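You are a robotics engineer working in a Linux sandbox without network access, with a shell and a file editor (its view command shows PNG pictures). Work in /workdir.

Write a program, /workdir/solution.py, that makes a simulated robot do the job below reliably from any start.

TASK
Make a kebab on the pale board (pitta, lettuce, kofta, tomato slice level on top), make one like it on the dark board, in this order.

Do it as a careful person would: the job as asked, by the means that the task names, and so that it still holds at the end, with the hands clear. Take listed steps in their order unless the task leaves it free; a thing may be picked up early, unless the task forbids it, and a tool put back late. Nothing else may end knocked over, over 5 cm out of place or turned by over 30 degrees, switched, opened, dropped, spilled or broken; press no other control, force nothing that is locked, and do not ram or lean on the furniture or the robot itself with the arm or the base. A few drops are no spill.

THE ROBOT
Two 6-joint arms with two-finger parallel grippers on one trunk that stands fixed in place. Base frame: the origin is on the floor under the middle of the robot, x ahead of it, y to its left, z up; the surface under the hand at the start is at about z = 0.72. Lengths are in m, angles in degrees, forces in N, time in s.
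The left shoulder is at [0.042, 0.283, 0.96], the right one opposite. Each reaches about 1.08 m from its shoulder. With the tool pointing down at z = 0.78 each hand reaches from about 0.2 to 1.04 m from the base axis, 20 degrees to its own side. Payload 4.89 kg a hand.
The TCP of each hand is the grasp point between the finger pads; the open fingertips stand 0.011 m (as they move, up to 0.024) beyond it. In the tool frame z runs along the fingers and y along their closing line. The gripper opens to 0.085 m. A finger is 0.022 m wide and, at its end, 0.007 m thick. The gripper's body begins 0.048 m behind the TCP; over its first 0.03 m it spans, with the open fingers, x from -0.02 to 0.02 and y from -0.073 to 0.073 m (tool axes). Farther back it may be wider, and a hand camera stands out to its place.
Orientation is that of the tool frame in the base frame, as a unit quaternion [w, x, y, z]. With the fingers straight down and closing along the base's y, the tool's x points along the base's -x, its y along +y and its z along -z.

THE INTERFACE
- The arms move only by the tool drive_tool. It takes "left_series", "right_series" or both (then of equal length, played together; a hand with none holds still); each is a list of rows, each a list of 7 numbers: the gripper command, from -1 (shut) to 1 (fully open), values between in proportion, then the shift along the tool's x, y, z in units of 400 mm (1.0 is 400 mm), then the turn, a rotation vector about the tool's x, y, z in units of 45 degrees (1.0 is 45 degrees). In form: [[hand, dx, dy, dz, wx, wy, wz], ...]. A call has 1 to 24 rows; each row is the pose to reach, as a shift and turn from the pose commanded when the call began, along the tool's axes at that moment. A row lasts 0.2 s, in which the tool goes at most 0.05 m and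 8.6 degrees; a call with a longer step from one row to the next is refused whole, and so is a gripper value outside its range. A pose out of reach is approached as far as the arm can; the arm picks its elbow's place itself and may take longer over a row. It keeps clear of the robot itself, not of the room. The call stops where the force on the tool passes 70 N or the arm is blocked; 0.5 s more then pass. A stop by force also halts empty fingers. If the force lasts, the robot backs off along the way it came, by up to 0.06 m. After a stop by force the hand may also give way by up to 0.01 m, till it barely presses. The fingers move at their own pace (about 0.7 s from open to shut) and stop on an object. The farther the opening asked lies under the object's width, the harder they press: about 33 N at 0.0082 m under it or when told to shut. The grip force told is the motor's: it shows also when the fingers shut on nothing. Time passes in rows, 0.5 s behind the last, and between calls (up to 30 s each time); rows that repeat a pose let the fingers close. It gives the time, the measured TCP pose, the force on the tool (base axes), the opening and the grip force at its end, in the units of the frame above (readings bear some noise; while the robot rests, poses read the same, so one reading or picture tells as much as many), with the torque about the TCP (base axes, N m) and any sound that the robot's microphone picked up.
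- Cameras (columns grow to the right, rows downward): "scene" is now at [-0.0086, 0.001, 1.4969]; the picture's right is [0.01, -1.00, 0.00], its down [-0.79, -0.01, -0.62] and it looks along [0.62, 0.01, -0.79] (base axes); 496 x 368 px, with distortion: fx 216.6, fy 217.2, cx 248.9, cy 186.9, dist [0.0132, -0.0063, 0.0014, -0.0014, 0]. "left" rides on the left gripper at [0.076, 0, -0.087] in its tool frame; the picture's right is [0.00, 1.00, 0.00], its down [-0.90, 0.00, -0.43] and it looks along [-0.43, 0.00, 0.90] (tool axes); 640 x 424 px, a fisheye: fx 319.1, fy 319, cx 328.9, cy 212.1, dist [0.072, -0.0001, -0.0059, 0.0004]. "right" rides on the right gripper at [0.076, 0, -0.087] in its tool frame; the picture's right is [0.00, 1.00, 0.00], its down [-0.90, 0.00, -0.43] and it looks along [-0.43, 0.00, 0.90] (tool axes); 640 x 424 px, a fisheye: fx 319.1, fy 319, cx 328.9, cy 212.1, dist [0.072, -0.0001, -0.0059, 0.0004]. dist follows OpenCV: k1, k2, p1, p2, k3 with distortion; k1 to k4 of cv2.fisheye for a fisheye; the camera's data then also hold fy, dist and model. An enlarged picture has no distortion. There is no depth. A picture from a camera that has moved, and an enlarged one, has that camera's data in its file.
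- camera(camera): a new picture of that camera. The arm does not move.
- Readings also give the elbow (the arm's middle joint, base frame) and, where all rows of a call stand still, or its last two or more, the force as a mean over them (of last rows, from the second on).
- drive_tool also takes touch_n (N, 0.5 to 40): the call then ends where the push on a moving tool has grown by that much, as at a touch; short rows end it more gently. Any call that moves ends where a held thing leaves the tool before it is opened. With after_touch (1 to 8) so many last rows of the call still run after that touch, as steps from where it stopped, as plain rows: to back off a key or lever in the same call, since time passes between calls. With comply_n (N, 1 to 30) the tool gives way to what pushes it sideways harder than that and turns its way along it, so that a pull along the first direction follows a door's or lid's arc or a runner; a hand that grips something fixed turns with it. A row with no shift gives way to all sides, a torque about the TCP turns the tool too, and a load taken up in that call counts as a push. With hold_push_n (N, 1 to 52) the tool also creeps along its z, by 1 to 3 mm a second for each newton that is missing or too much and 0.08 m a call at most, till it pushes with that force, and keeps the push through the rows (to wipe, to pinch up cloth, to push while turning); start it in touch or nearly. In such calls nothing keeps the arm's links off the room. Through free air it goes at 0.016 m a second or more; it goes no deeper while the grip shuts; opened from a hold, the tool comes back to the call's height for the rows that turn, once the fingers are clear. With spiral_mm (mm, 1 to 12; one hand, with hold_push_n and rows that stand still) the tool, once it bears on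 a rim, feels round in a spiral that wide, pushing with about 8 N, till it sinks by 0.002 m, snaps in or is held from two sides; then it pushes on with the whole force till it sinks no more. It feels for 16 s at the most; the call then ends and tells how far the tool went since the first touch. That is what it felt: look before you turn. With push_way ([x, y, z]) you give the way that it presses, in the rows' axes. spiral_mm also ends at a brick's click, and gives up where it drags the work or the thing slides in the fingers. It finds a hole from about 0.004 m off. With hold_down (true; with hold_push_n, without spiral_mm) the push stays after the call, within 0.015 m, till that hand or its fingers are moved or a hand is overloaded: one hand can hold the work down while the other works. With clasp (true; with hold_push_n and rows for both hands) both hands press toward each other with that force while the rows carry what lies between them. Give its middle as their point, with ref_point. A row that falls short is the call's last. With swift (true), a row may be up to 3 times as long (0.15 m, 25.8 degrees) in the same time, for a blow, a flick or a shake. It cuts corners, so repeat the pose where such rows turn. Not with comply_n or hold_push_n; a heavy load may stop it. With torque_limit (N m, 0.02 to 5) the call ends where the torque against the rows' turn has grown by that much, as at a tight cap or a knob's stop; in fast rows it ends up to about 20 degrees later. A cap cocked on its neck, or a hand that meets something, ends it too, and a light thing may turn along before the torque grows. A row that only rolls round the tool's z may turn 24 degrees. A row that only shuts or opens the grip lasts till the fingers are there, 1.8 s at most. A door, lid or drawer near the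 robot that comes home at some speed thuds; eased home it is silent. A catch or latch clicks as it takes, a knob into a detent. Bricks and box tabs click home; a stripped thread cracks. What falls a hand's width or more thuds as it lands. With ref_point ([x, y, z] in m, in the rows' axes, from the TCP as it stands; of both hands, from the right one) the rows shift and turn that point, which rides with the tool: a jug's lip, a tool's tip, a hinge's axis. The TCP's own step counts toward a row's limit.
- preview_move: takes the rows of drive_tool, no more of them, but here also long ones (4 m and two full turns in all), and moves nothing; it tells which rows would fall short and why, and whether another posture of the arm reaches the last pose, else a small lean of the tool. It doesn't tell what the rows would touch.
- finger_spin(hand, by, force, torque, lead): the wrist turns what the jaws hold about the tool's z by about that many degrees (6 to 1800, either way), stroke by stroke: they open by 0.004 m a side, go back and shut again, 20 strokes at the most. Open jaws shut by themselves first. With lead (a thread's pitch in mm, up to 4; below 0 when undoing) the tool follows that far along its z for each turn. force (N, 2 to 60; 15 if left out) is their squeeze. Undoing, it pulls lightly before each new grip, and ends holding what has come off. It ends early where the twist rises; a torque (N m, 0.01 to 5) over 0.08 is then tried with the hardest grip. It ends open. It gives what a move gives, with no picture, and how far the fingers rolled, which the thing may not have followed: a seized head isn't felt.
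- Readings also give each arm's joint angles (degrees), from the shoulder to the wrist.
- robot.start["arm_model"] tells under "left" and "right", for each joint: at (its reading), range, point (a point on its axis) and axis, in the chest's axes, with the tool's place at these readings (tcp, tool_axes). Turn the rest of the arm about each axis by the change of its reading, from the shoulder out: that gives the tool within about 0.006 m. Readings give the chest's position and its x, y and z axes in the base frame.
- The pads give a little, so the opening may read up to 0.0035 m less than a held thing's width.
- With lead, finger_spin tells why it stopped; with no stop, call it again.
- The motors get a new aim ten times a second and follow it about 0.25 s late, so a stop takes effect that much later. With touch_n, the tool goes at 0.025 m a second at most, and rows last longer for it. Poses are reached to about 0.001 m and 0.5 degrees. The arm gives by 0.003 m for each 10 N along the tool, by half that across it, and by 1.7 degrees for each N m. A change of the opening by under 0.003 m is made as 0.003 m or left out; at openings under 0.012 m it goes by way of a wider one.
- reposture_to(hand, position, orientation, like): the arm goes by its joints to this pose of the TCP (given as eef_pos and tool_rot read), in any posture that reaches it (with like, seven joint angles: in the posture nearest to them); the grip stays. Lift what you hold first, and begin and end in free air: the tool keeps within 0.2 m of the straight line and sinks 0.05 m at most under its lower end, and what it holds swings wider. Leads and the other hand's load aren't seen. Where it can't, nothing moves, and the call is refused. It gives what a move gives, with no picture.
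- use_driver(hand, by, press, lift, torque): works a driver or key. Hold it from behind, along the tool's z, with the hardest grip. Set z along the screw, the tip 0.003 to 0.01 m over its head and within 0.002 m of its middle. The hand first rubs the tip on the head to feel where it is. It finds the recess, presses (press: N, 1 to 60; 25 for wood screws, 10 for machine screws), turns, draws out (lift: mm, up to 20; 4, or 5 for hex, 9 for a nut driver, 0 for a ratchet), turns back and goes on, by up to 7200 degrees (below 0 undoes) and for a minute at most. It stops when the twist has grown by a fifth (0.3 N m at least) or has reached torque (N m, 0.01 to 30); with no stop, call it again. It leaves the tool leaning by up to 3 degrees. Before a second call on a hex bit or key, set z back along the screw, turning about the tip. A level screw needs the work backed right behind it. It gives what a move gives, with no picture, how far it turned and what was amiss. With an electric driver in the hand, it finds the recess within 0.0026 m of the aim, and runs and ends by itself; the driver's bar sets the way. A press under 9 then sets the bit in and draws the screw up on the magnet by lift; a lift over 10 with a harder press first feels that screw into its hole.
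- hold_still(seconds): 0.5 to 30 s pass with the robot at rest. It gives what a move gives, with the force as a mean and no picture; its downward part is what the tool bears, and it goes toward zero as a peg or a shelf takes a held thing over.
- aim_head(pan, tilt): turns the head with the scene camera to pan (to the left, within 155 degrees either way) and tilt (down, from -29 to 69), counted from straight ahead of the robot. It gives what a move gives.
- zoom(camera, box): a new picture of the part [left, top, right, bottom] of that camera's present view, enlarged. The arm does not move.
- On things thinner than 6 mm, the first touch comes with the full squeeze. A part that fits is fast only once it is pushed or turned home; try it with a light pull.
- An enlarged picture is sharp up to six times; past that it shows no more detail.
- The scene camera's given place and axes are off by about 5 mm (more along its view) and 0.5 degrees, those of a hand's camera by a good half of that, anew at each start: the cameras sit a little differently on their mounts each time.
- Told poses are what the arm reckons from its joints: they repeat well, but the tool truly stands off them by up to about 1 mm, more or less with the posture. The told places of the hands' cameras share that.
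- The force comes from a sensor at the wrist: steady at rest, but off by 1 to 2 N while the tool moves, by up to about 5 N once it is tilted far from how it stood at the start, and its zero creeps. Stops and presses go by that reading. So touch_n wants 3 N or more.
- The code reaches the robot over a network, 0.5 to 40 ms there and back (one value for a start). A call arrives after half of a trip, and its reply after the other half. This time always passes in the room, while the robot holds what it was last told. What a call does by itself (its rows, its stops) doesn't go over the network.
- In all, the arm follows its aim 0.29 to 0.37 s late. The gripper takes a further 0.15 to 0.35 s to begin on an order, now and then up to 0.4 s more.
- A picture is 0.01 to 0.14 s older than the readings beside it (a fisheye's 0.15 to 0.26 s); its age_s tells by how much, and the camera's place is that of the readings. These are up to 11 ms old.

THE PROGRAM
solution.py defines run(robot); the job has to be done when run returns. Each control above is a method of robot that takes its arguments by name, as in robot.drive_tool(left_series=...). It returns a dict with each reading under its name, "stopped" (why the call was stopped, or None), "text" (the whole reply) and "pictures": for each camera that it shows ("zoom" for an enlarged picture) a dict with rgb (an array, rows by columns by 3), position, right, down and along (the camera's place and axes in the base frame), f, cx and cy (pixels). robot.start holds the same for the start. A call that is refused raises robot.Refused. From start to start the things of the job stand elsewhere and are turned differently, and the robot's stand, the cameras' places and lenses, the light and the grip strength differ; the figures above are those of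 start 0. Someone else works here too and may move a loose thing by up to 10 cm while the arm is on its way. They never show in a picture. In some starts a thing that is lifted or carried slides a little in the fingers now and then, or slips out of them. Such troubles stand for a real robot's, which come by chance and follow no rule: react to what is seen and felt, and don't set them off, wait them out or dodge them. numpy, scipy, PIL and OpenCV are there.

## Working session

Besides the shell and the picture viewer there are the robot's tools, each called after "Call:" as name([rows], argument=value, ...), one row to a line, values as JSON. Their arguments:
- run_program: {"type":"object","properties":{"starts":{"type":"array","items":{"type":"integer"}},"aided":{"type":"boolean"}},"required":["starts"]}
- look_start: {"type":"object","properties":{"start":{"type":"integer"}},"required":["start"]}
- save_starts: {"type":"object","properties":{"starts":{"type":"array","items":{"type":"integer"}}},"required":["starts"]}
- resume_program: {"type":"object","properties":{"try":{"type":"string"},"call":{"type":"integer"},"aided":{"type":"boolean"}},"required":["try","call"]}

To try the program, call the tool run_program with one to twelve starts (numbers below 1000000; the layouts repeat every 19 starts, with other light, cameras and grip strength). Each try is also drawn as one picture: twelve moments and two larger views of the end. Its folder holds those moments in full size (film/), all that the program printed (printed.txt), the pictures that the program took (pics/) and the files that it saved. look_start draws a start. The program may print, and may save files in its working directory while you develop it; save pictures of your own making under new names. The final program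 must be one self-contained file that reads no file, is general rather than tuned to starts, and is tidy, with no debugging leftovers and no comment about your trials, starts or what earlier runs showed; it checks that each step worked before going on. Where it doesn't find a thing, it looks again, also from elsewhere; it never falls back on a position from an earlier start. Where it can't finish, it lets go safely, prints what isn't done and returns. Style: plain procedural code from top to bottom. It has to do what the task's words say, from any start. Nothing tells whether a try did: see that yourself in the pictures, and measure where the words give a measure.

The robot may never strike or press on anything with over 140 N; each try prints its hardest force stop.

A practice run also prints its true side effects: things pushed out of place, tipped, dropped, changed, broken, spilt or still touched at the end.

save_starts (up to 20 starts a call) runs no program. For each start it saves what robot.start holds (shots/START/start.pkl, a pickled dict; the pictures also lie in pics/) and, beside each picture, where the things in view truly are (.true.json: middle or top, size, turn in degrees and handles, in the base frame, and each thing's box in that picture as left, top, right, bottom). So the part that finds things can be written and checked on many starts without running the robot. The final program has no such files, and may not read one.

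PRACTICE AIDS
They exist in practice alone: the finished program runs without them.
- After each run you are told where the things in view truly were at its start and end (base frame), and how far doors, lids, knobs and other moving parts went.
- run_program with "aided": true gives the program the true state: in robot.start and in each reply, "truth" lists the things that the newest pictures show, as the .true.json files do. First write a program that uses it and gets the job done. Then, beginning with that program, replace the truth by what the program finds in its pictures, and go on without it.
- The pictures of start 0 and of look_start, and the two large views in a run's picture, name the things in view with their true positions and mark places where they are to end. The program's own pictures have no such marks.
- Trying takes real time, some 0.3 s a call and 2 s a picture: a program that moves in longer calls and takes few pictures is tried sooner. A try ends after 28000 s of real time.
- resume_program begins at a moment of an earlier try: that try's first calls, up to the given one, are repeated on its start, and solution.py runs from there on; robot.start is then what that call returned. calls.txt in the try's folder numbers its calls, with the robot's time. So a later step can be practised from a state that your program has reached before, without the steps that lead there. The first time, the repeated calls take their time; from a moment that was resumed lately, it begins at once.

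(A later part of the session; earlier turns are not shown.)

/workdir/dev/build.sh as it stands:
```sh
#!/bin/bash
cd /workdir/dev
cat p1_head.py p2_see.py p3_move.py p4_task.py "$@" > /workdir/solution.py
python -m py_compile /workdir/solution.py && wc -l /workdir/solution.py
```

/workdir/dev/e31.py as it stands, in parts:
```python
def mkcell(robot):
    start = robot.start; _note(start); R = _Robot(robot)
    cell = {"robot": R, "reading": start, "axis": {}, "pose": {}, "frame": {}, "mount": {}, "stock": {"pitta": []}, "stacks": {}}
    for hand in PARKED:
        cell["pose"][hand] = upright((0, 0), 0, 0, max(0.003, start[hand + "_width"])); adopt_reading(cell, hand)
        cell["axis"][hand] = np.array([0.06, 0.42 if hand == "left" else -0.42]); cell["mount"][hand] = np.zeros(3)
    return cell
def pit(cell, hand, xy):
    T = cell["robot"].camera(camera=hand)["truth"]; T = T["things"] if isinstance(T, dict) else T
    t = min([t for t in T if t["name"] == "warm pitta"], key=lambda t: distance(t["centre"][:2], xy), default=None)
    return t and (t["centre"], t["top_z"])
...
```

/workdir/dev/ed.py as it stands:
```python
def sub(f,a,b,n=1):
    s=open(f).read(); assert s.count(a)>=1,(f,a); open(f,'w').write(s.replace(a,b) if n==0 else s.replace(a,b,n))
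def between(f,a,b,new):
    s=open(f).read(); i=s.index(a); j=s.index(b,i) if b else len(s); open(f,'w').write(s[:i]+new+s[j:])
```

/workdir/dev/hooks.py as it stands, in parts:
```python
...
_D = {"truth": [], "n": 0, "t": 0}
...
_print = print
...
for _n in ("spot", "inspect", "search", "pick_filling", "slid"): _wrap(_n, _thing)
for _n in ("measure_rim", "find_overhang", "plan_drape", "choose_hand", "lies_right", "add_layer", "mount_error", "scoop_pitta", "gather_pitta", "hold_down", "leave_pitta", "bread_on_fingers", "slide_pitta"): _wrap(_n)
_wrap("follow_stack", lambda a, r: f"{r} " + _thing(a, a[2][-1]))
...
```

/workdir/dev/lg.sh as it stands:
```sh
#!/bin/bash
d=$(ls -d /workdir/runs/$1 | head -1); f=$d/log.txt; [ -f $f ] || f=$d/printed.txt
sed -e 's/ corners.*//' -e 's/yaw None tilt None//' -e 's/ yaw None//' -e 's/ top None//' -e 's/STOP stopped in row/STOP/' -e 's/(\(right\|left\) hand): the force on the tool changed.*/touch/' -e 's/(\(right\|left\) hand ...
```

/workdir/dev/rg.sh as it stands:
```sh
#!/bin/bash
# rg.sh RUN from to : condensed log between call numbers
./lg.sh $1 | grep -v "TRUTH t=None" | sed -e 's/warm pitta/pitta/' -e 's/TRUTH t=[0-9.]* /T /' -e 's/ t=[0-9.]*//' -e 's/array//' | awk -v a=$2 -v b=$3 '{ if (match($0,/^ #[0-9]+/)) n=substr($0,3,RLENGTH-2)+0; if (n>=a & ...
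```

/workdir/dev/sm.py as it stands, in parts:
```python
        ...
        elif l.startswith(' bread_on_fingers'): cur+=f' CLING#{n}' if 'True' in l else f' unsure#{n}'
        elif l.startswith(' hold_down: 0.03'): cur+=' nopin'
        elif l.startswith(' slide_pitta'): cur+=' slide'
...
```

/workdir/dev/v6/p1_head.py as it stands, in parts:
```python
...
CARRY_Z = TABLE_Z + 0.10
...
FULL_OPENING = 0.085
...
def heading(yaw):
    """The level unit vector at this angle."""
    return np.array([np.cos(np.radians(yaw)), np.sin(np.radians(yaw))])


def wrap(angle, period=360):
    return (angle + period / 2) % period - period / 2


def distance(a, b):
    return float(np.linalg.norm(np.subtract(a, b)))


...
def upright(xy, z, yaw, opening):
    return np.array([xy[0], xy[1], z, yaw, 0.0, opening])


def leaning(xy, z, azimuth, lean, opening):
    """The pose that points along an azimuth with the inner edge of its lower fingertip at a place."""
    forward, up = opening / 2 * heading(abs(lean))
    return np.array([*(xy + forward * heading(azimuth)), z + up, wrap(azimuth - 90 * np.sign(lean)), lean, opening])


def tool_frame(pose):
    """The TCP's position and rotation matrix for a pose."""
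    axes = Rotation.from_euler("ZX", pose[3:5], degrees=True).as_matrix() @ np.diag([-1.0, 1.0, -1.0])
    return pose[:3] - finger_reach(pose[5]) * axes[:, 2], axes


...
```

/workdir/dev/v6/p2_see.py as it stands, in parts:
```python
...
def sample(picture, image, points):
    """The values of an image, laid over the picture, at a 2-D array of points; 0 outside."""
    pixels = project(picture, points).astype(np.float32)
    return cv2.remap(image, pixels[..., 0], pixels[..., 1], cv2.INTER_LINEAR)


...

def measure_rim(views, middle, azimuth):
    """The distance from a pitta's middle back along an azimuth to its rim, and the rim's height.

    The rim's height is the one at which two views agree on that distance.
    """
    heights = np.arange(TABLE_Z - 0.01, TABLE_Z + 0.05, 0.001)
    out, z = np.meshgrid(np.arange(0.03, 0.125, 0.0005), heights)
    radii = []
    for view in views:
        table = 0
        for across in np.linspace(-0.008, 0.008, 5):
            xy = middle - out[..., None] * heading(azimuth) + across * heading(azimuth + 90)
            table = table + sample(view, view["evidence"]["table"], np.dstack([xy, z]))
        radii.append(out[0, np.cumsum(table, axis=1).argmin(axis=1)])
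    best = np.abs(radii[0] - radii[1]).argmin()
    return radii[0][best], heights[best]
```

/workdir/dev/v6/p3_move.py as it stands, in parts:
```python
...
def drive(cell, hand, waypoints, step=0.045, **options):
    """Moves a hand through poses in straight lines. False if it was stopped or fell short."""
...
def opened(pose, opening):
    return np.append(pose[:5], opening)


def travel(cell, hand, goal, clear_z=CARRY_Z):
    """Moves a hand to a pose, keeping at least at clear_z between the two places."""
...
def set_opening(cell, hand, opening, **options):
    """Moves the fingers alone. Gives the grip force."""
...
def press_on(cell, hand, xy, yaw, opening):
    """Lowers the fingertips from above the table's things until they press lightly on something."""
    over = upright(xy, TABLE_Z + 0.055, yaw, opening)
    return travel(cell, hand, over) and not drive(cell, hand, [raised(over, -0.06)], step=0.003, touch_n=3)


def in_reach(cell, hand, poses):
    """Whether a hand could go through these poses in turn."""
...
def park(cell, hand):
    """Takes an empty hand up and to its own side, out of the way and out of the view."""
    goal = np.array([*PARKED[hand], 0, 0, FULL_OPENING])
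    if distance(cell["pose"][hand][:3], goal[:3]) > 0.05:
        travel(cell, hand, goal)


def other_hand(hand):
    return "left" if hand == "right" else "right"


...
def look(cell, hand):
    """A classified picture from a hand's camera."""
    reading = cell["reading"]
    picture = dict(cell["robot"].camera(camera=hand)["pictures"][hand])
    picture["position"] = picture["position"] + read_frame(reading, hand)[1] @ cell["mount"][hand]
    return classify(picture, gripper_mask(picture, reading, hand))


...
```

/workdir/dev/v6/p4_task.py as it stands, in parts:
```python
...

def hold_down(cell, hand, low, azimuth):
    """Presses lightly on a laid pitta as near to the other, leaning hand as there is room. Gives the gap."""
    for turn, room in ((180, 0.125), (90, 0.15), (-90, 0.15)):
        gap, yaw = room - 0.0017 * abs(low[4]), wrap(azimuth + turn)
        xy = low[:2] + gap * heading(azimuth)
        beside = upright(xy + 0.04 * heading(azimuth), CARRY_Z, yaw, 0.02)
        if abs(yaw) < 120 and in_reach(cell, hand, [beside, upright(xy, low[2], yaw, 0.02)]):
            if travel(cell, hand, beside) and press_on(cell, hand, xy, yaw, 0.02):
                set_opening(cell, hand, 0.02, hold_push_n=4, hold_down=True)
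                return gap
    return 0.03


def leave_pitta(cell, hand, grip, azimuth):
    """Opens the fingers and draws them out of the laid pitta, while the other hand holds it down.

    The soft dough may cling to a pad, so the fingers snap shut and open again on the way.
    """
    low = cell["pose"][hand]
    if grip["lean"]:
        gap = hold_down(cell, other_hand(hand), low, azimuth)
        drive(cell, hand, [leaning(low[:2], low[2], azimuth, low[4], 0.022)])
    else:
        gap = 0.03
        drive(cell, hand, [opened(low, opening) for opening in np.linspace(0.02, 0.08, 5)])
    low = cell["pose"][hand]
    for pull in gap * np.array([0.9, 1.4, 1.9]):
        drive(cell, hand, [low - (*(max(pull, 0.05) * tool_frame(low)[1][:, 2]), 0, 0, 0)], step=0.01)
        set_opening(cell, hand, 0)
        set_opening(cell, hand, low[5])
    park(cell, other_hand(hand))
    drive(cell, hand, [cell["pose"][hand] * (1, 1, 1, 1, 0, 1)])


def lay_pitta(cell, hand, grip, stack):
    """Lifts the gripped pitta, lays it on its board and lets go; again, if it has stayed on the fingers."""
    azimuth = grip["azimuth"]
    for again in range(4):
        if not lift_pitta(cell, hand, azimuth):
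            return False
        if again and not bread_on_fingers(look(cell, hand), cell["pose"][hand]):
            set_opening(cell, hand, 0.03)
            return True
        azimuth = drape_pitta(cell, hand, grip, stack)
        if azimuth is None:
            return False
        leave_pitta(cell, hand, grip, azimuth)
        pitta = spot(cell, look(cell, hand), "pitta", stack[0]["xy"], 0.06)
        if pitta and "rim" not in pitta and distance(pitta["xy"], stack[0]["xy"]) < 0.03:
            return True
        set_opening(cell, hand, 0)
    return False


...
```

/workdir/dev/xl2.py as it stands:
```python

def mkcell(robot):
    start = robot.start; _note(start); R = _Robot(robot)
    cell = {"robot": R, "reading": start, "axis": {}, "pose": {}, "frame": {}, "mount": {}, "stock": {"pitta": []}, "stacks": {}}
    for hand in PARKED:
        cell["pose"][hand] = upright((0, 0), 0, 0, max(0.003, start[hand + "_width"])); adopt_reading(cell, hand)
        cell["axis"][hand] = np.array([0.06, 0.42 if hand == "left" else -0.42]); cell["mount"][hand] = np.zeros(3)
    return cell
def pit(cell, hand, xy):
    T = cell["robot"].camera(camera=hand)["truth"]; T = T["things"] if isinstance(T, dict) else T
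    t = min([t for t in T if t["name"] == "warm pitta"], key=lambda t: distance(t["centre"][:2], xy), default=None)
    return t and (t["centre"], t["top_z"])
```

```bash
cd /workdir/dev; ./rg.sh 053_start27 24 50 40 | cut -c1-120; ./rg.sh 053_start36 36 44 14 | cut -c1-120; ./rg.sh 053_start42 95 345 400 | grep -v "preview\|measure_rim" | cut -c1-150 | head -40
```

```text
 #24 r x2 p [0.5665, 0.1007, 0.7997] w 0.0205 gf 0.0 
 #25 r x20 p [0.5665, 0.1003, 0.7647] w 0.0205 gf 0.1 STOP 14 touch
 #26 r x1 p [0.5665, 0.1004, 0.7645] w 0.0205 gf 0.3 {hold_push_n: 4, hold_down: True} 
 hold_down: 0.057
 #27 l x1 p [0.5714, 0.1636, 0.7694] w 0.022 gf 0.0 
 #28 l x6 p [0.5739, 0.1959, 0.8087] w 0.022 gf 0.0 
 T pitta [0.563, 0.084, 0.745] top 0.783
 #29 l x1 p [0.574, 0.1959, 0.8088] w 0.0 gf 16.7 
 #30 l x1 p [0.5739, 0.1959, 0.8088] w 0.022 gf 0.1 
 #31 l x3 p [0.5761, 0.2143, 0.8307] w 0.022 gf 0.1 
 #32 l x1 p [0.5759, 0.2142, 0.8309] w 0.0 gf 17.3 
 T pitta [0.563, 0.085, 0.749] top 0.811
 #33 l x1 p [0.5758, 0.214, 0.8308] w 0.022 gf 0.0 
 #34 l x3 p [0.5769, 0.2324, 0.8523] w 0.022 gf 0.1 
 T pitta [0.563, 0.089, 0.751] top 0.825
 #35 l x1 p [0.5768, 0.2322, 0.8521] w 0.0 gf 17.3 
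 #36 l x1 p [0.5777, 0.232, 0.8528] w 0.022 gf 0.0 
 #37 r x22 p [0.4569, -0.4998, 0.9923] w 0.0851 gf 0.1 
 T pitta [0.577, 0.154, 0.739] top 0.746
 #38 r x3 p [0.4504, -0.5599, 1.0115] w 0.0851 gf 0.1 
 #39 l x6 p [0.5766, 0.218, 0.8583] w 0.022 gf 0.0 
 leave_pitta: None
 spot: None
 #41 l x1 p [0.5767, 0.2167, 0.8582] w 0.0 gf 17.5 
 #42 l x11 p [0.5688, 0.1271, 0.9795] w 0.0 gf 17.0 
 bread_on_fingers: False
 #44 l x1 p [0.5687, 0.1273, 0.9796] w 0.0299 gf 0.1 
 #45 l x3 p [0.5949, 0.0803, 0.8894] w 0.0851 gf 0.1 
 spot: pitta [0.5744 0.1473] yaw 80 z 0.7380 fit 0.76 | err [-2.6 -6.7] tz 0.739
 #47 l x2 p [0.6032, 0.142, 0.8892] w 0.0851 gf 0.1 
 spot: pitta [0.5757 0.1493] yaw 80 z 0.7380 fit 0.73 | err [-1.3 -4.7] tz 0.739
 #49 l x3 p [0.5722, 0.1297, 0.794] w 0.0605 gf 0.1 
 #50 l x20 p [0.5723, 0.1292, 0.7602] w 0.0605 gf 0.7 STOP 14 touch
 #36 l x1 p [0.7424, 0.0804, 0.848] w 0.0221 gf 0.1 
 #37 r x22 p [0.457, -0.5316, 0.9983] w 0.0851 gf 0.0 
 #38 r x2 p [0.4501, -0.5593, 1.0109] w 0.0851 gf 0.2 
 #39 l x6 p [0.7273, 0.0778, 0.8541] w 0.0221 gf 0.2 
 leave_pitta: None
 spot: HEAP [0.582 0.0607] area 0.0128
 #41 l x1 p [0.7271, 0.0779, 0.8533] w 0.0 gf 20.1 
 #42 l x11 p [0.6383, 0.0656, 0.9795] w 0.0 gf 20.1 
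 bread_on_fingers: False
 #44 l x1 p [0.6383, 0.0656, 0.9793] w 0.0301 gf 0.1 
 #95 r x18 p [0.4493, -0.56, 1.0112] w 0.0851 gf 0.1 
 #96 l x12 p [0.9091, 0.3684, 0.8985] w 0.0848 gf 0.0 
 spot: pitta [0.8916 0.3889] yaw 58 z 0.7480 fit 0.72 | err [-2.4 -0.1] tz 0.751
 #98 l x3 p [0.9435, 0.4683, 0.8312] w 0.0848 gf 0.1 
 find_overhang: {rim: ([0.9029, 0.4691]), z: (0.747), azimuth: (262.0), slant: 24, radius: (0.081), depth: 0.018, turn: (90.0), lean: (-52.0), opening
 #215 l x9 p [0.9217, 0.4762, 0.8379] w 0.0459 gf 0.0 
 scoop_pitta: False
 #216 l x5 p [0.9164, 0.3731, 0.8997] w 0.0848 gf 0.0 
 spot: pitta [0.892 0.3876] yaw 58 z 0.7480 fit 0.71 | err [-2. -1.4] tz 0.751
 #218 l x3 p [0.9429, 0.4672, 0.8316] w 0.0851 gf 0.0 
 find_overhang: {rim: ([0.9034, 0.4688]), z: (0.745), azimuth: (262.0), slant: 24, radius: (0.082), depth: 0.018, turn: (90.0), lean: (-52.0), opening
 #335 l x9 p [0.9241, 0.4742, 0.8392] w 0.0459 gf 0.0 
 scoop_pitta: False
 #336 l x4 p [0.918, 0.372, 0.899] w 0.0848 gf 0.1 
 spot: pitta [0.8924 0.3872] yaw 57 z 0.7480 fit 0.72 | err [-1.6 -1.8] tz 0.751
 #338 l x3 p [0.9445, 0.465, 0.8307] w 0.0851 gf 0.1 
```

```bash
cd /workdir/dev; cat xl2.py > e31.py; cat >> e31.py <<'E'
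def run(robot):
    cell = mkcell(robot); hand = "left"; other = "right"
    low = cell["pose"][hand].copy(); az = low[3] + 90 * np.sign(low[4])
    def state(tag):
        c, top = pit(cell, hand, low[:2]); r = cell["reading"]; d = round(float(top - cell["pose"][hand][2]), 3)
        _print(tag, d, c, top, r["left_force"], r["right_force"], r["left_width"]); return top < 0.765
    low = leaning(low[:2], low[2], az, low[4], 0.022); drive(cell, hand, [low]); z = tool_frame(low)[1][:, 2]
    for k in (0.051, 0.08, 0.108, 0.135, 0.16):
        drive(cell, hand, [low - (*(k * z), 0, 0, 0)], step=0.01)
        if state(f"pull{k}"): break
        look(cell, hand)
        set_opening(cell, hand, 0); set_opening(cell, hand, 0.022)
        if state("reclose"): break
    look(cell, hand)
E
./build.sh hooks.py e31.py
```

```text
1154 /workdir/solution.py
```

Call:
resume_program(try="053_start27", call=26, aided=true)

```text
start 27: the program ran to its end; ended at 53 s after 4 calls; force stops 0; side effects: warm pitta is still touched; picture: runs/056_start27/film.png
truly, at the start (base frame, m): warm pitta middle [0.474, 0.328, 0.751]; warm pitta middle [0.748, 0.235, 0.751]; cos lettuce leaf middle [0.556, -0.409, 0.732], turned -85.0 degrees; cos lettuce leaf middle [0.654, -0.4, 0.732], turned -85.0 degrees; lamb kofta middle [0.403, -0.424, 0.734]; lamb kofta middle [0.475, -0.421, 0.733]; tomato slice middle [0.767, 0.066, 0.729]; tomato slice middle [0.732, -0.001, 0.729]; pale board middle [0.568, 0.085, 0.729], turned -95.0 degrees; dark board middle [0.452, -0.161, 0.729], turned 98.0 degrees; white fillings tray middle [0.533, -0.412, 0.726], turned -85.0 degrees; slatted trivet middle [0.748, 0.236, 0.734], turned -73.0 degrees; slatted trivet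 middle [0.473, 0.327, 0.734], turned -114.0 degrees; white tomato dish middle [0.749, 0.033, 0.724], turned -117.0 degrees
truly, at the end (base frame, m): warm pitta middle [0.474, 0.328, 0.751]; warm pitta middle [0.563, 0.081, 0.741]; cos lettuce leaf middle [0.556, -0.409, 0.732], turned -85.0 degrees; lamb kofta middle [0.403, -0.424, 0.734]; lamb kofta middle [0.475, -0.421, 0.733]; tomato slice middle [0.767, 0.066, 0.729]; tomato slice middle [0.732, -0.001, 0.729]; pale board middle [0.568, 0.085, 0.729], turned -95.0 degrees; dark board middle [0.452, -0.161, 0.729], turned 98.0 degrees; slatted trivet middle [0.473, 0.327, 0.734], turned -114.0 degrees; slatted trivet middle [0.748, 0.236, 0.734], turned -73.0 degrees; white tomato dish middle [0.749, 0.033, 0.724], turned -117.0 degrees
pull0.051 -0.045 [0.563, 0.081, 0.741] 0.745 [0.2, 0.2, 1.3] [0.4, -0.9, 3.2] 0.022
```

```bash
cd /workdir/dev; python - <<'E'
from ed import *
between('p4_task.py','def hold_down','def lay_pitta','''def hold_down(cell, hand, low, azimuth):
    """Presses lightly on a laid pitta, as near to the other, leaning hand as there is room. False if it cannot."""
    for turn, gap in ((180, 0.125), (90, 0.15), (-90, 0.15)):
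        xy, yaw = low[:2] + (gap - 0.0017 * abs(low[4])) * heading(azimuth), wrap(azimuth + turn)
        beside = upright(xy + 0.04 * heading(azimuth), CARRY_Z, yaw, 0.02)
        if abs(yaw) < 120 and in_reach(cell, hand, [beside, upright(xy, low[2], yaw, 0.02)]):
            if travel(cell, hand, beside) and press_on(cell, hand, xy, yaw, 0.02):
                set_opening(cell, hand, 0.02, hold_push_n=4, hold_down=True)
                return True
    return False


def strip_pitta(cell, hand, azimuth):
    """Draws an open hand back from a pitta that is held down. While it clings to a pad, the fingers snap shut."""
    pin, pose = cell["pose"][other_hand(hand)], cell["pose"][hand]
    for extra in np.linspace(0, 0.04, 7):
        away = upright(pin[:2] - (0.15 + extra) * heading(azimuth), pose[2] + extra, pose[3], FULL_OPENING)
        drive(cell, hand, [opened(away, pose[5]), away], step=0.012)
        if not strand_seen(look(cell, hand), pin[:3], away[:3] - (*(FULL_OPENING / 2 * heading(azimuth)), 0)):
            break
        set_opening(cell, hand, 0)


def leave_pitta(cell, hand, grip, azimuth):
    """Opens the fingers and draws them out of the laid pitta along their length."""
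    low = cell["pose"][hand]
    held_down = grip["lean"] and hold_down(cell, other_hand(hand), low, azimuth)
    if grip["lean"]:
        drive(cell, hand, [leaning(low[:2], low[2], azimuth, low[4], 0.022)])
    else:
        drive(cell, hand, [opened(low, opening) for opening in np.linspace(0.02, 0.08, 5)])
    low = cell["pose"][hand]
    drive(cell, hand, [low - (*(0.06 * tool_frame(low)[1][:, 2]), 0, 0, 0)], step=0.01)
    if held_down:
        strip_pitta(cell, hand, azimuth)
    else:
        set_opening(cell, hand, 0)
        drive(cell, hand, [upright(cell["pose"][hand][:2], cell["pose"][hand][2], low[3], 0.03)])
    park(cell, other_hand(hand))


''')
sub('p2_see.py','def measure_rim','''def strand_seen(view, start, end):
    """Whether a pitta shows stretched along the last part of a line."""
    share, across = np.meshgrid(np.linspace(0.7, 0.92, 12), np.linspace(-0.02, 0.02, 21))
    side = np.cross(end - start, (0, 0, 1))
    points = start + share[..., None] * (end - start) + across[..., None] * side / np.linalg.norm(side)
    return np.mean(np.sum(sample(view, view["evidence"]["pitta"], points) > 0, axis=0) > 1) > 0.3


def measure_rim''')
sub('hooks.py','"hold_down", ','"hold_down", "strand_seen", ')
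sub('sm.py',"elif l.startswith(' hold_down: 0.03'): cur+=' nopin'","elif l.startswith(' hold_down: False'): cur+=' nopin'\n        elif l.startswith(' strand_seen: True'): cur+=f' strand#{n}'")
E
cat xl2.py > e34.py; cat >> e34.py <<'E'
_ss = strand_seen
def strand_seen(view, a, b):
    r = _ss(view, a, b); T = [t for t in _D["now"] if t["name"] == "warm pitta"]; t = min(T, key=lambda t: distance(t["centre"][:2], a[:2]))
    _print("strand", r, t["centre"], t["top_z"]); return r
def run(robot):
    cell = mkcell(robot); hand = "left"; other = "right"
    low = cell["pose"][hand].copy(); az = low[3] + 90 * np.sign(low[4])
    leave_pitta(cell, hand, {"lean": low[4]}, az)
    _print("end", pit(cell, hand, low[:2])); look(cell, hand)
E
./build.sh hooks.py e34.py
```

```text
1164 /workdir/solution.py
```

Call:
resume_program(try="042_start26", call=21, aided=true)

```text
start 26: the program ran to its end; ended at 83 s after 33 calls; force stops 0; side effects: warm pitta is still touched; picture: runs/057_start26/film.png
truly, at the start (base frame, m): warm pitta middle [0.573, 0.475, 0.751]; warm pitta middle [0.762, 0.42, 0.751]; cos lettuce leaf middle [0.714, -0.296, 0.732], turned -92.0 degrees; cos lettuce leaf middle [0.813, -0.299, 0.732], turned -92.0 degrees; lamb kofta middle [0.56, -0.294, 0.734]; lamb kofta middle [0.632, -0.299, 0.733]; tomato slice middle [0.779, 0.096, 0.729]; tomato slice middle [0.792, 0.021, 0.729]; pale board middle [0.475, 0.214, 0.729], turned -125.0 degrees; dark board middle [0.517, -0.028, 0.729], turned 169.0 degrees; white fillings tray middle [0.691, -0.297, 0.726], turned -92.0 degrees; slatted trivet middle [0.573, 0.474, 0.734], turned -90.0 degrees; white tomato dish middle [0.786, 0.059, 0.724], turned -80.0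 degrees; slatted trivet middle [0.762, 0.421, 0.734], turned -61.0 degrees
truly, at the end (base frame, m): warm pitta middle [0.571, 0.349, 0.758]; warm pitta middle [0.762, 0.42, 0.751]; cos lettuce leaf middle [0.714, -0.296, 0.732], turned -92.0 degrees; cos lettuce leaf middle [0.813, -0.299, 0.732], turned -92.0 degrees; lamb kofta middle [0.56, -0.294, 0.734]; lamb kofta middle [0.632, -0.299, 0.733]; tomato slice middle [0.779, 0.096, 0.729]; tomato slice middle [0.792, 0.021, 0.729]; pale board middle [0.475, 0.214, 0.729], turned -125.0 degrees; dark board middle [0.517, -0.028, 0.729], turned 169.0 degrees; slatted trivet middle [0.573, 0.474, 0.734], turned -90.0 degrees; slatted trivet middle [0.762, 0.421, 0.734], turned -61.0 degrees; white tomato dish middle [0.786, 0.059, 0.724], turned -80.0 degrees
strand True [0.494, 0.244, 0.754] 0.808
strand True [0.495, 0.246, 0.754] 0.811
strand True [0.496, 0.247, 0.756] 0.817
strand True [0.497, 0.248, 0.758] 0.825
strand True [0.498, 0.25, 0.759] 0.832
strand True [0.5, 0.251, 0.761] 0.838
strand True [0.501, 0.253, 0.762] 0.845
end ([0.57, 0.349, 0.758], 0.833)
```

Call:
resume_program(try="042_start36", call=21, aided=true)

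```text
start 36: the program ran to its end; ended at 53 s after 12 calls; force stops 0; side effects: warm pitta is still touched; picture: runs/058_start36/film.png
truly, at the start (base frame, m): warm pitta middle [0.568, 0.327, 0.751]; warm pitta middle [0.81, 0.268, 0.751]; cos lettuce leaf middle [0.717, -0.449, 0.732], turned -97.0 degrees; cos lettuce leaf middle [0.815, -0.461, 0.732], turned -97.0 degrees; lamb kofta middle [0.564, -0.433, 0.734]; lamb kofta middle [0.635, -0.444, 0.733]; tomato slice middle [0.831, -0.029, 0.729]; tomato slice middle [0.875, -0.092, 0.729]; pale board middle [0.599, 0.062, 0.729], turned 8.0 degrees; dark board middle [0.559, -0.156, 0.729], turned 84.0 degrees; white fillings tray middle [0.694, -0.447, 0.726], turned -97.0 degrees; slatted trivet middle [0.568, 0.326, 0.734], turned -103.0 degrees; slatted trivet middle [0.81, 0.268, 0.734], turned -124.0 degrees
truly, at the end (base frame, m): warm pitta middle [0.629, 0.068, 0.754]; warm pitta middle [0.81, 0.268, 0.751]; lamb kofta middle [0.564, -0.433, 0.734]; tomato slice middle [0.831, -0.029, 0.729]; tomato slice middle [0.875, -0.092, 0.729]; pale board middle [0.599, 0.062, 0.729], turned 8.0 degrees; dark board middle [0.559, -0.156, 0.729], turned 84.0 degrees; white tomato dish middle [0.853, -0.061, 0.724], turned -55.0 degrees; slatted trivet middle [0.81, 0.268, 0.734], turned -124.0 degrees; slatted trivet middle [0.568, 0.326, 0.734], turned -103.0 degrees
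strand False [0.624, 0.067, 0.753] 0.82
end ([0.629, 0.068, 0.754], 0.82)
```

Call:
resume_program(try="042_start20", call=108, aided=true)

```text
start 20: the program ran to its end; ended at 190 s after 12 calls; force stops 0; side effects: none; picture: runs/059_start20/film.png
truly, at the start (base frame, m): warm pitta middle [0.484, 0.404, 0.751]; warm pitta middle [0.777, 0.371, 0.751]; cos lettuce leaf middle [0.535, -0.346, 0.732], turned -105.0 degrees; cos lettuce leaf middle [0.631, -0.371, 0.732], turned -105.0 degrees; lamb kofta middle [0.386, -0.31, 0.734]; lamb kofta middle [0.455, -0.33, 0.733]; tomato slice middle [0.723, 0.197, 0.729]; tomato slice middle [0.736, 0.122, 0.729]; pale board middle [0.435, 0.21, 0.729], turned -25.0 degrees; dark board middle [0.461, -0.011, 0.729], turned 178.0 degrees; slatted trivet middle [0.484, 0.403, 0.734], turned -55.0 degrees; white fillings tray middle [0.513, -0.341, 0.726], turned -105.0 degrees; slatted trivet middle [0.777, 0.372, 0.734], turned -80.0 degrees; white tomato dish middle [0.729, 0.159, 0.724], turned -80.0 degrees
truly, at the end (base frame, m): warm pitta middle [0.434, 0.208, 0.742]; warm pitta middle [0.442, -0.005, 0.741]; cos lettuce leaf middle [0.531, -0.344, 0.732], turned -105.0 degrees; cos lettuce leaf middle [0.438, 0.216, 0.75], turned 156.0 degrees; lamb kofta middle [0.386, -0.31, 0.734]; lamb kofta middle [0.44, 0.216, 0.756]; tomato slice middle [0.723, 0.197, 0.729]; tomato slice middle [0.435, 0.22, 0.77]; pale board middle [0.435, 0.21, 0.729], turned -25.0 degrees; dark board middle [0.461, -0.011, 0.729], turned 178.0 degrees; white fillings tray middle [0.513, -0.341, 0.726], turned -105.0 degrees
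strand False [0.453, -0.011, 0.752] 0.807
end ([0.442, -0.005, 0.741], 0.745)
```

```bash
cd /workdir/dev; ls; wc -l p*.py; cat build.sh; cat hooks.py; diff v6/p4_task.py p4_task.py; diff v6/p2_see.py p2_see.py; diff v6/p3_move.py p3_move.py; diff v6/p1_head.py p1_head.py
```

```text
bt.py
build.sh
cal.py
cl.py
colours.py
cs.py
cs2.py
e1.py
e10.py
e11.py
e12.py
e13.py
e14.py
e15.py
e16.py
e17.py
e18.py
e19.py
e2.py
e20.py
e21.py
e22.py
e23.py
e24.py
e25.py
e26.py
e27.py
e28.py
e29.py
e3.py
e30.py
e31.py
e32.py
e33.py
e34.py
e4.py
e5.py
e6.py
e7.py
e8.py
e9.py
ed.py
fb.py
fing.py
hk.py
hooks.py
lg.sh
lib.py
mk.sh
mont.py
off.py
outl.py
p1_head.py
p2_see.py
p3_move.py
p4_task.py
plib.py
pv.py
rg.sh
sm.py
top.py
v1
v2
v3
v4
v5
v6
vr.py
vv.py
xl2.py
xlib.py
zz.py
  163 p1_head.py
  229 p2_see.py
  270 p3_move.py
  409 p4_task.py
    9 plib.py
    9 pv.py
 1089 total
#!/bin/bash
cd /workdir/dev
cat p1_head.py p2_see.py p3_move.py p4_task.py "$@" > /workdir/solution.py
python -m py_compile /workdir/solution.py && wc -l /workdir/solution.py


# ================= development hooks =================
import time as _time, pickle as _pickle
_D = {"truth": [], "n": 0, "t": 0}
_K = {'warm pitta': 'pitta', 'cos lettuce leaf': 'lettuce', 'lamb kofta': 'kofta', 'tomato slice': 'tomato'}
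np.set_printoptions(precision=4, suppress=True, linewidth=200)
_print = print
_LOG = open("log.txt", "w", buffering=1)
def print(*a, **k):
    _print(*a, file=_LOG)
    if a and str(a[0]).startswith(("Both", "Not done")): _print(*a)
def _note(r):
    T = r.get("truth")
    if isinstance(T, dict): T = T.get("things")
    if not T: return
    _D["now"] = T
    old = _D["truth"]
    for t in T:
        same = [o for o in old if o["name"] == t["name"]]
        o = min(same, key=lambda o: distance(o["centre"], t["centre"])) if same else None
        if o is None or distance(o["centre"], t["centre"]) > 0.004:
            print(f"      TRUTH t={r.get('t')} {t['name']} {t['centre']} yaw {t.get('yaw')} tilt {t.get('tilt')} top {t.get('top_z')}" + (f" corners {t['corners']}" if 'corners' in t and o else ""))
            old.append(t)
class _Robot:
    def __init__(s, robot): s._r = robot; s.start = robot.start; s.Refused = robot.Refused
    def __getattr__(s, name):
        def call(**kw):
            r = getattr(s._r, name)(**kw); _D["n"] += 1; _D["t"] = r.get("t", _D["t"])
            if name == "drive_tool":
                h = "left" if "left_series" in kw else "right"
                print(f"  #{_D['n']} t={r['t']} {h[0]} rows {len(kw[h+'_series'])} p {r[h+'_eef_pos']} F {r[h+'_force']} w {r[h+'_width']} gf {r[h+'_grip_force']}", {k: v for k, v in kw.items() if 'series' not in k} or "", "STOP " + r["stopped"][:110] if r["stopped"] else "", "SOUND " + str(r.get("sound")) if r.get("sound") else "")
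            elif name == "preview_move":
                _D["n"] += 0
                if "would fall short" in r["text"]: print(f"  #{_D['n']} preview", r["text"][:160].replace("\n", " "))
            else:
                print(f"  #{_D['n']} t={r.get('t')} {name} {kw}")
            _note(r)
            return r
        return call
def _wrap(name, show=None):
    f = globals()[name]
    def g(*a, **k):
        r = f(*a, **k)
        print(f" {name}:", show(a, r) if show else r)
        return r
    globals()[name] = g
def _thing(a, r):
    if r and "rim" in r: return f"HEAP {r['xy']} area {r['area']:.4f}"
    if r is None: return "None"
    s = f"{r['kind']} {r['xy']} yaw {r['yaw']:.0f} z {r['z']:.4f} fit {r['fit']:.2f}"
    T = [t for t in _D.get("now", []) if _K.get(t["name"], t["name"]) == r["kind"]]
    if T:
        t = min(T, key=lambda t: distance(t["centre"][:2], r["xy"]))
        s += f" | err {((r['xy'] - t['centre'][:2]) * 1000).round(1)} true z {t['centre'][2]} yaw {t.get('yaw')}"
    return s
_wrap("choose_grip", lambda a, r: {k: np.round(v, 3).tolist() for k, v in r.items() if k != "pads"})
_classify = classify
def classify(picture, mask=1):
    _D["k"] = _D.get("k", 0) + 1
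    _pickle.dump({"picture": {k: v for k, v in picture.items() if k != "rgb"}, "png": cv2.imencode(".png", picture["rgb"])[1], "mask": None if np.isscalar(mask) else np.packbits(mask), "truth": _D.get("now"), "n": _D["n"]}, open(f"view{_D['n']:03d}.pkl", "wb"))
    return _classify(picture, mask)
for _n in ("spot", "inspect", "search", "pick_filling", "slid"): _wrap(_n, _thing)
for _n in ("measure_rim", "find_overhang", "plan_drape", "choose_hand", "lies_right", "add_layer", "mount_error", "scoop_pitta", "gather_pitta", "hold_down", "strand_seen", "leave_pitta", "bread_on_fingers", "slide_pitta"): _wrap(_n)
_wrap("follow_stack", lambda a, r: f"{r} " + _thing(a, a[2][-1]))
_wrap("survey", lambda a, r: "\n   ".join([""] + [_thing(a, t) for v in [*a[0]["stock"].values(), *a[0]["stacks"].values()] for t in v]))
_run = run
def run(robot):
    _note(robot.start); t0 = _time.time()
    _run(_Robot(robot)); print("real", t0, _time.time() - t0, "robot", _D["t"])
_wrap("choose_gather", lambda a, r: r and f"{r['rim']} az {r['azimuth']:.0f}")
_wrap("squeeze"); _wrap("lift_pitta"); _wrap("approach_stack", lambda a, r: r is not None)
142,145c142,144
<     """Presses lightly on a laid pitta as near to the other, leaning hand as there is room. Gives the gap."""
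<     for turn, room in ((180, 0.125), (90, 0.15), (-90, 0.15)):
<         gap, yaw = room - 0.0017 * abs(low[4]), wrap(azimuth + turn)
<         xy = low[:2] + gap * heading(azimuth)
---
>     """Presses lightly on a laid pitta, as near to the other, leaning hand as there is room. False if it cannot."""
>     for turn, gap in ((180, 0.125), (90, 0.15), (-90, 0.15)):
>         xy, yaw = low[:2] + (gap - 0.0017 * abs(low[4])) * heading(azimuth), wrap(azimuth + turn)
150,151c149,150
<                 return gap
<     return 0.03
---
>                 return True
>     return False
154,155c153,162
< def leave_pitta(cell, hand, grip, azimuth):
<     """Opens the fingers and draws them out of the laid pitta, while the other hand holds it down.
---
> def strip_pitta(cell, hand, azimuth):
>     """Draws an open hand back from a pitta that is held down. While it clings to a pad, the fingers snap shut."""
>     pin, pose = cell["pose"][other_hand(hand)], cell["pose"][hand]
>     for extra in np.linspace(0, 0.04, 7):
>         away = upright(pin[:2] - (0.15 + extra) * heading(azimuth), pose[2] + extra, pose[3], FULL_OPENING)
>         drive(cell, hand, [opened(away, pose[5]), away], step=0.012)
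>         if not strand_seen(look(cell, hand), pin[:3], away[:3] - (*(FULL_OPENING / 2 * heading(azimuth)), 0)):
>             break
>         set_opening(cell, hand, 0)
> 
157,158c164,165
<     The soft dough may cling to a pad, so the fingers snap shut and open again on the way.
<     """
---
> def leave_pitta(cell, hand, grip, azimuth):
>     """Opens the fingers and draws them out of the laid pitta along their length."""
159a167
>     held_down = grip["lean"] and hold_down(cell, other_hand(hand), low, azimuth)
161d168
<         gap = hold_down(cell, other_hand(hand), low, azimuth)
164d170
<         gap = 0.03
167,168c173,176
<     for pull in gap * np.array([0.9, 1.4, 1.9]):
<         drive(cell, hand, [low - (*(max(pull, 0.05) * tool_frame(low)[1][:, 2]), 0, 0, 0)], step=0.01)
---
>     drive(cell, hand, [low - (*(0.06 * tool_frame(low)[1][:, 2]), 0, 0, 0)], step=0.01)
>     if held_down:
>         strip_pitta(cell, hand, azimuth)
>     else:
170c178
<         set_opening(cell, hand, low[5])
---
>         drive(cell, hand, [upright(cell["pose"][hand][:2], cell["pose"][hand][2], low[3], 0.03)])
172d179
<     drive(cell, hand, [cell["pose"][hand] * (1, 1, 1, 1, 0, 1)])
203a204,211
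> def strand_seen(view, start, end):
>     """Whether a pitta shows stretched along the last part of a line."""
>     share, across = np.meshgrid(np.linspace(0.7, 0.92, 12), np.linspace(-0.02, 0.02, 21))
>     side = np.cross(end - start, (0, 0, 1))
>     points = start + share[..., None] * (end - start) + across[..., None] * side / np.linalg.norm(side)
>     return np.mean(np.sum(sample(view, view["evidence"]["pitta"], points) > 0, axis=0) > 1) > 0.3
> 
> 
```

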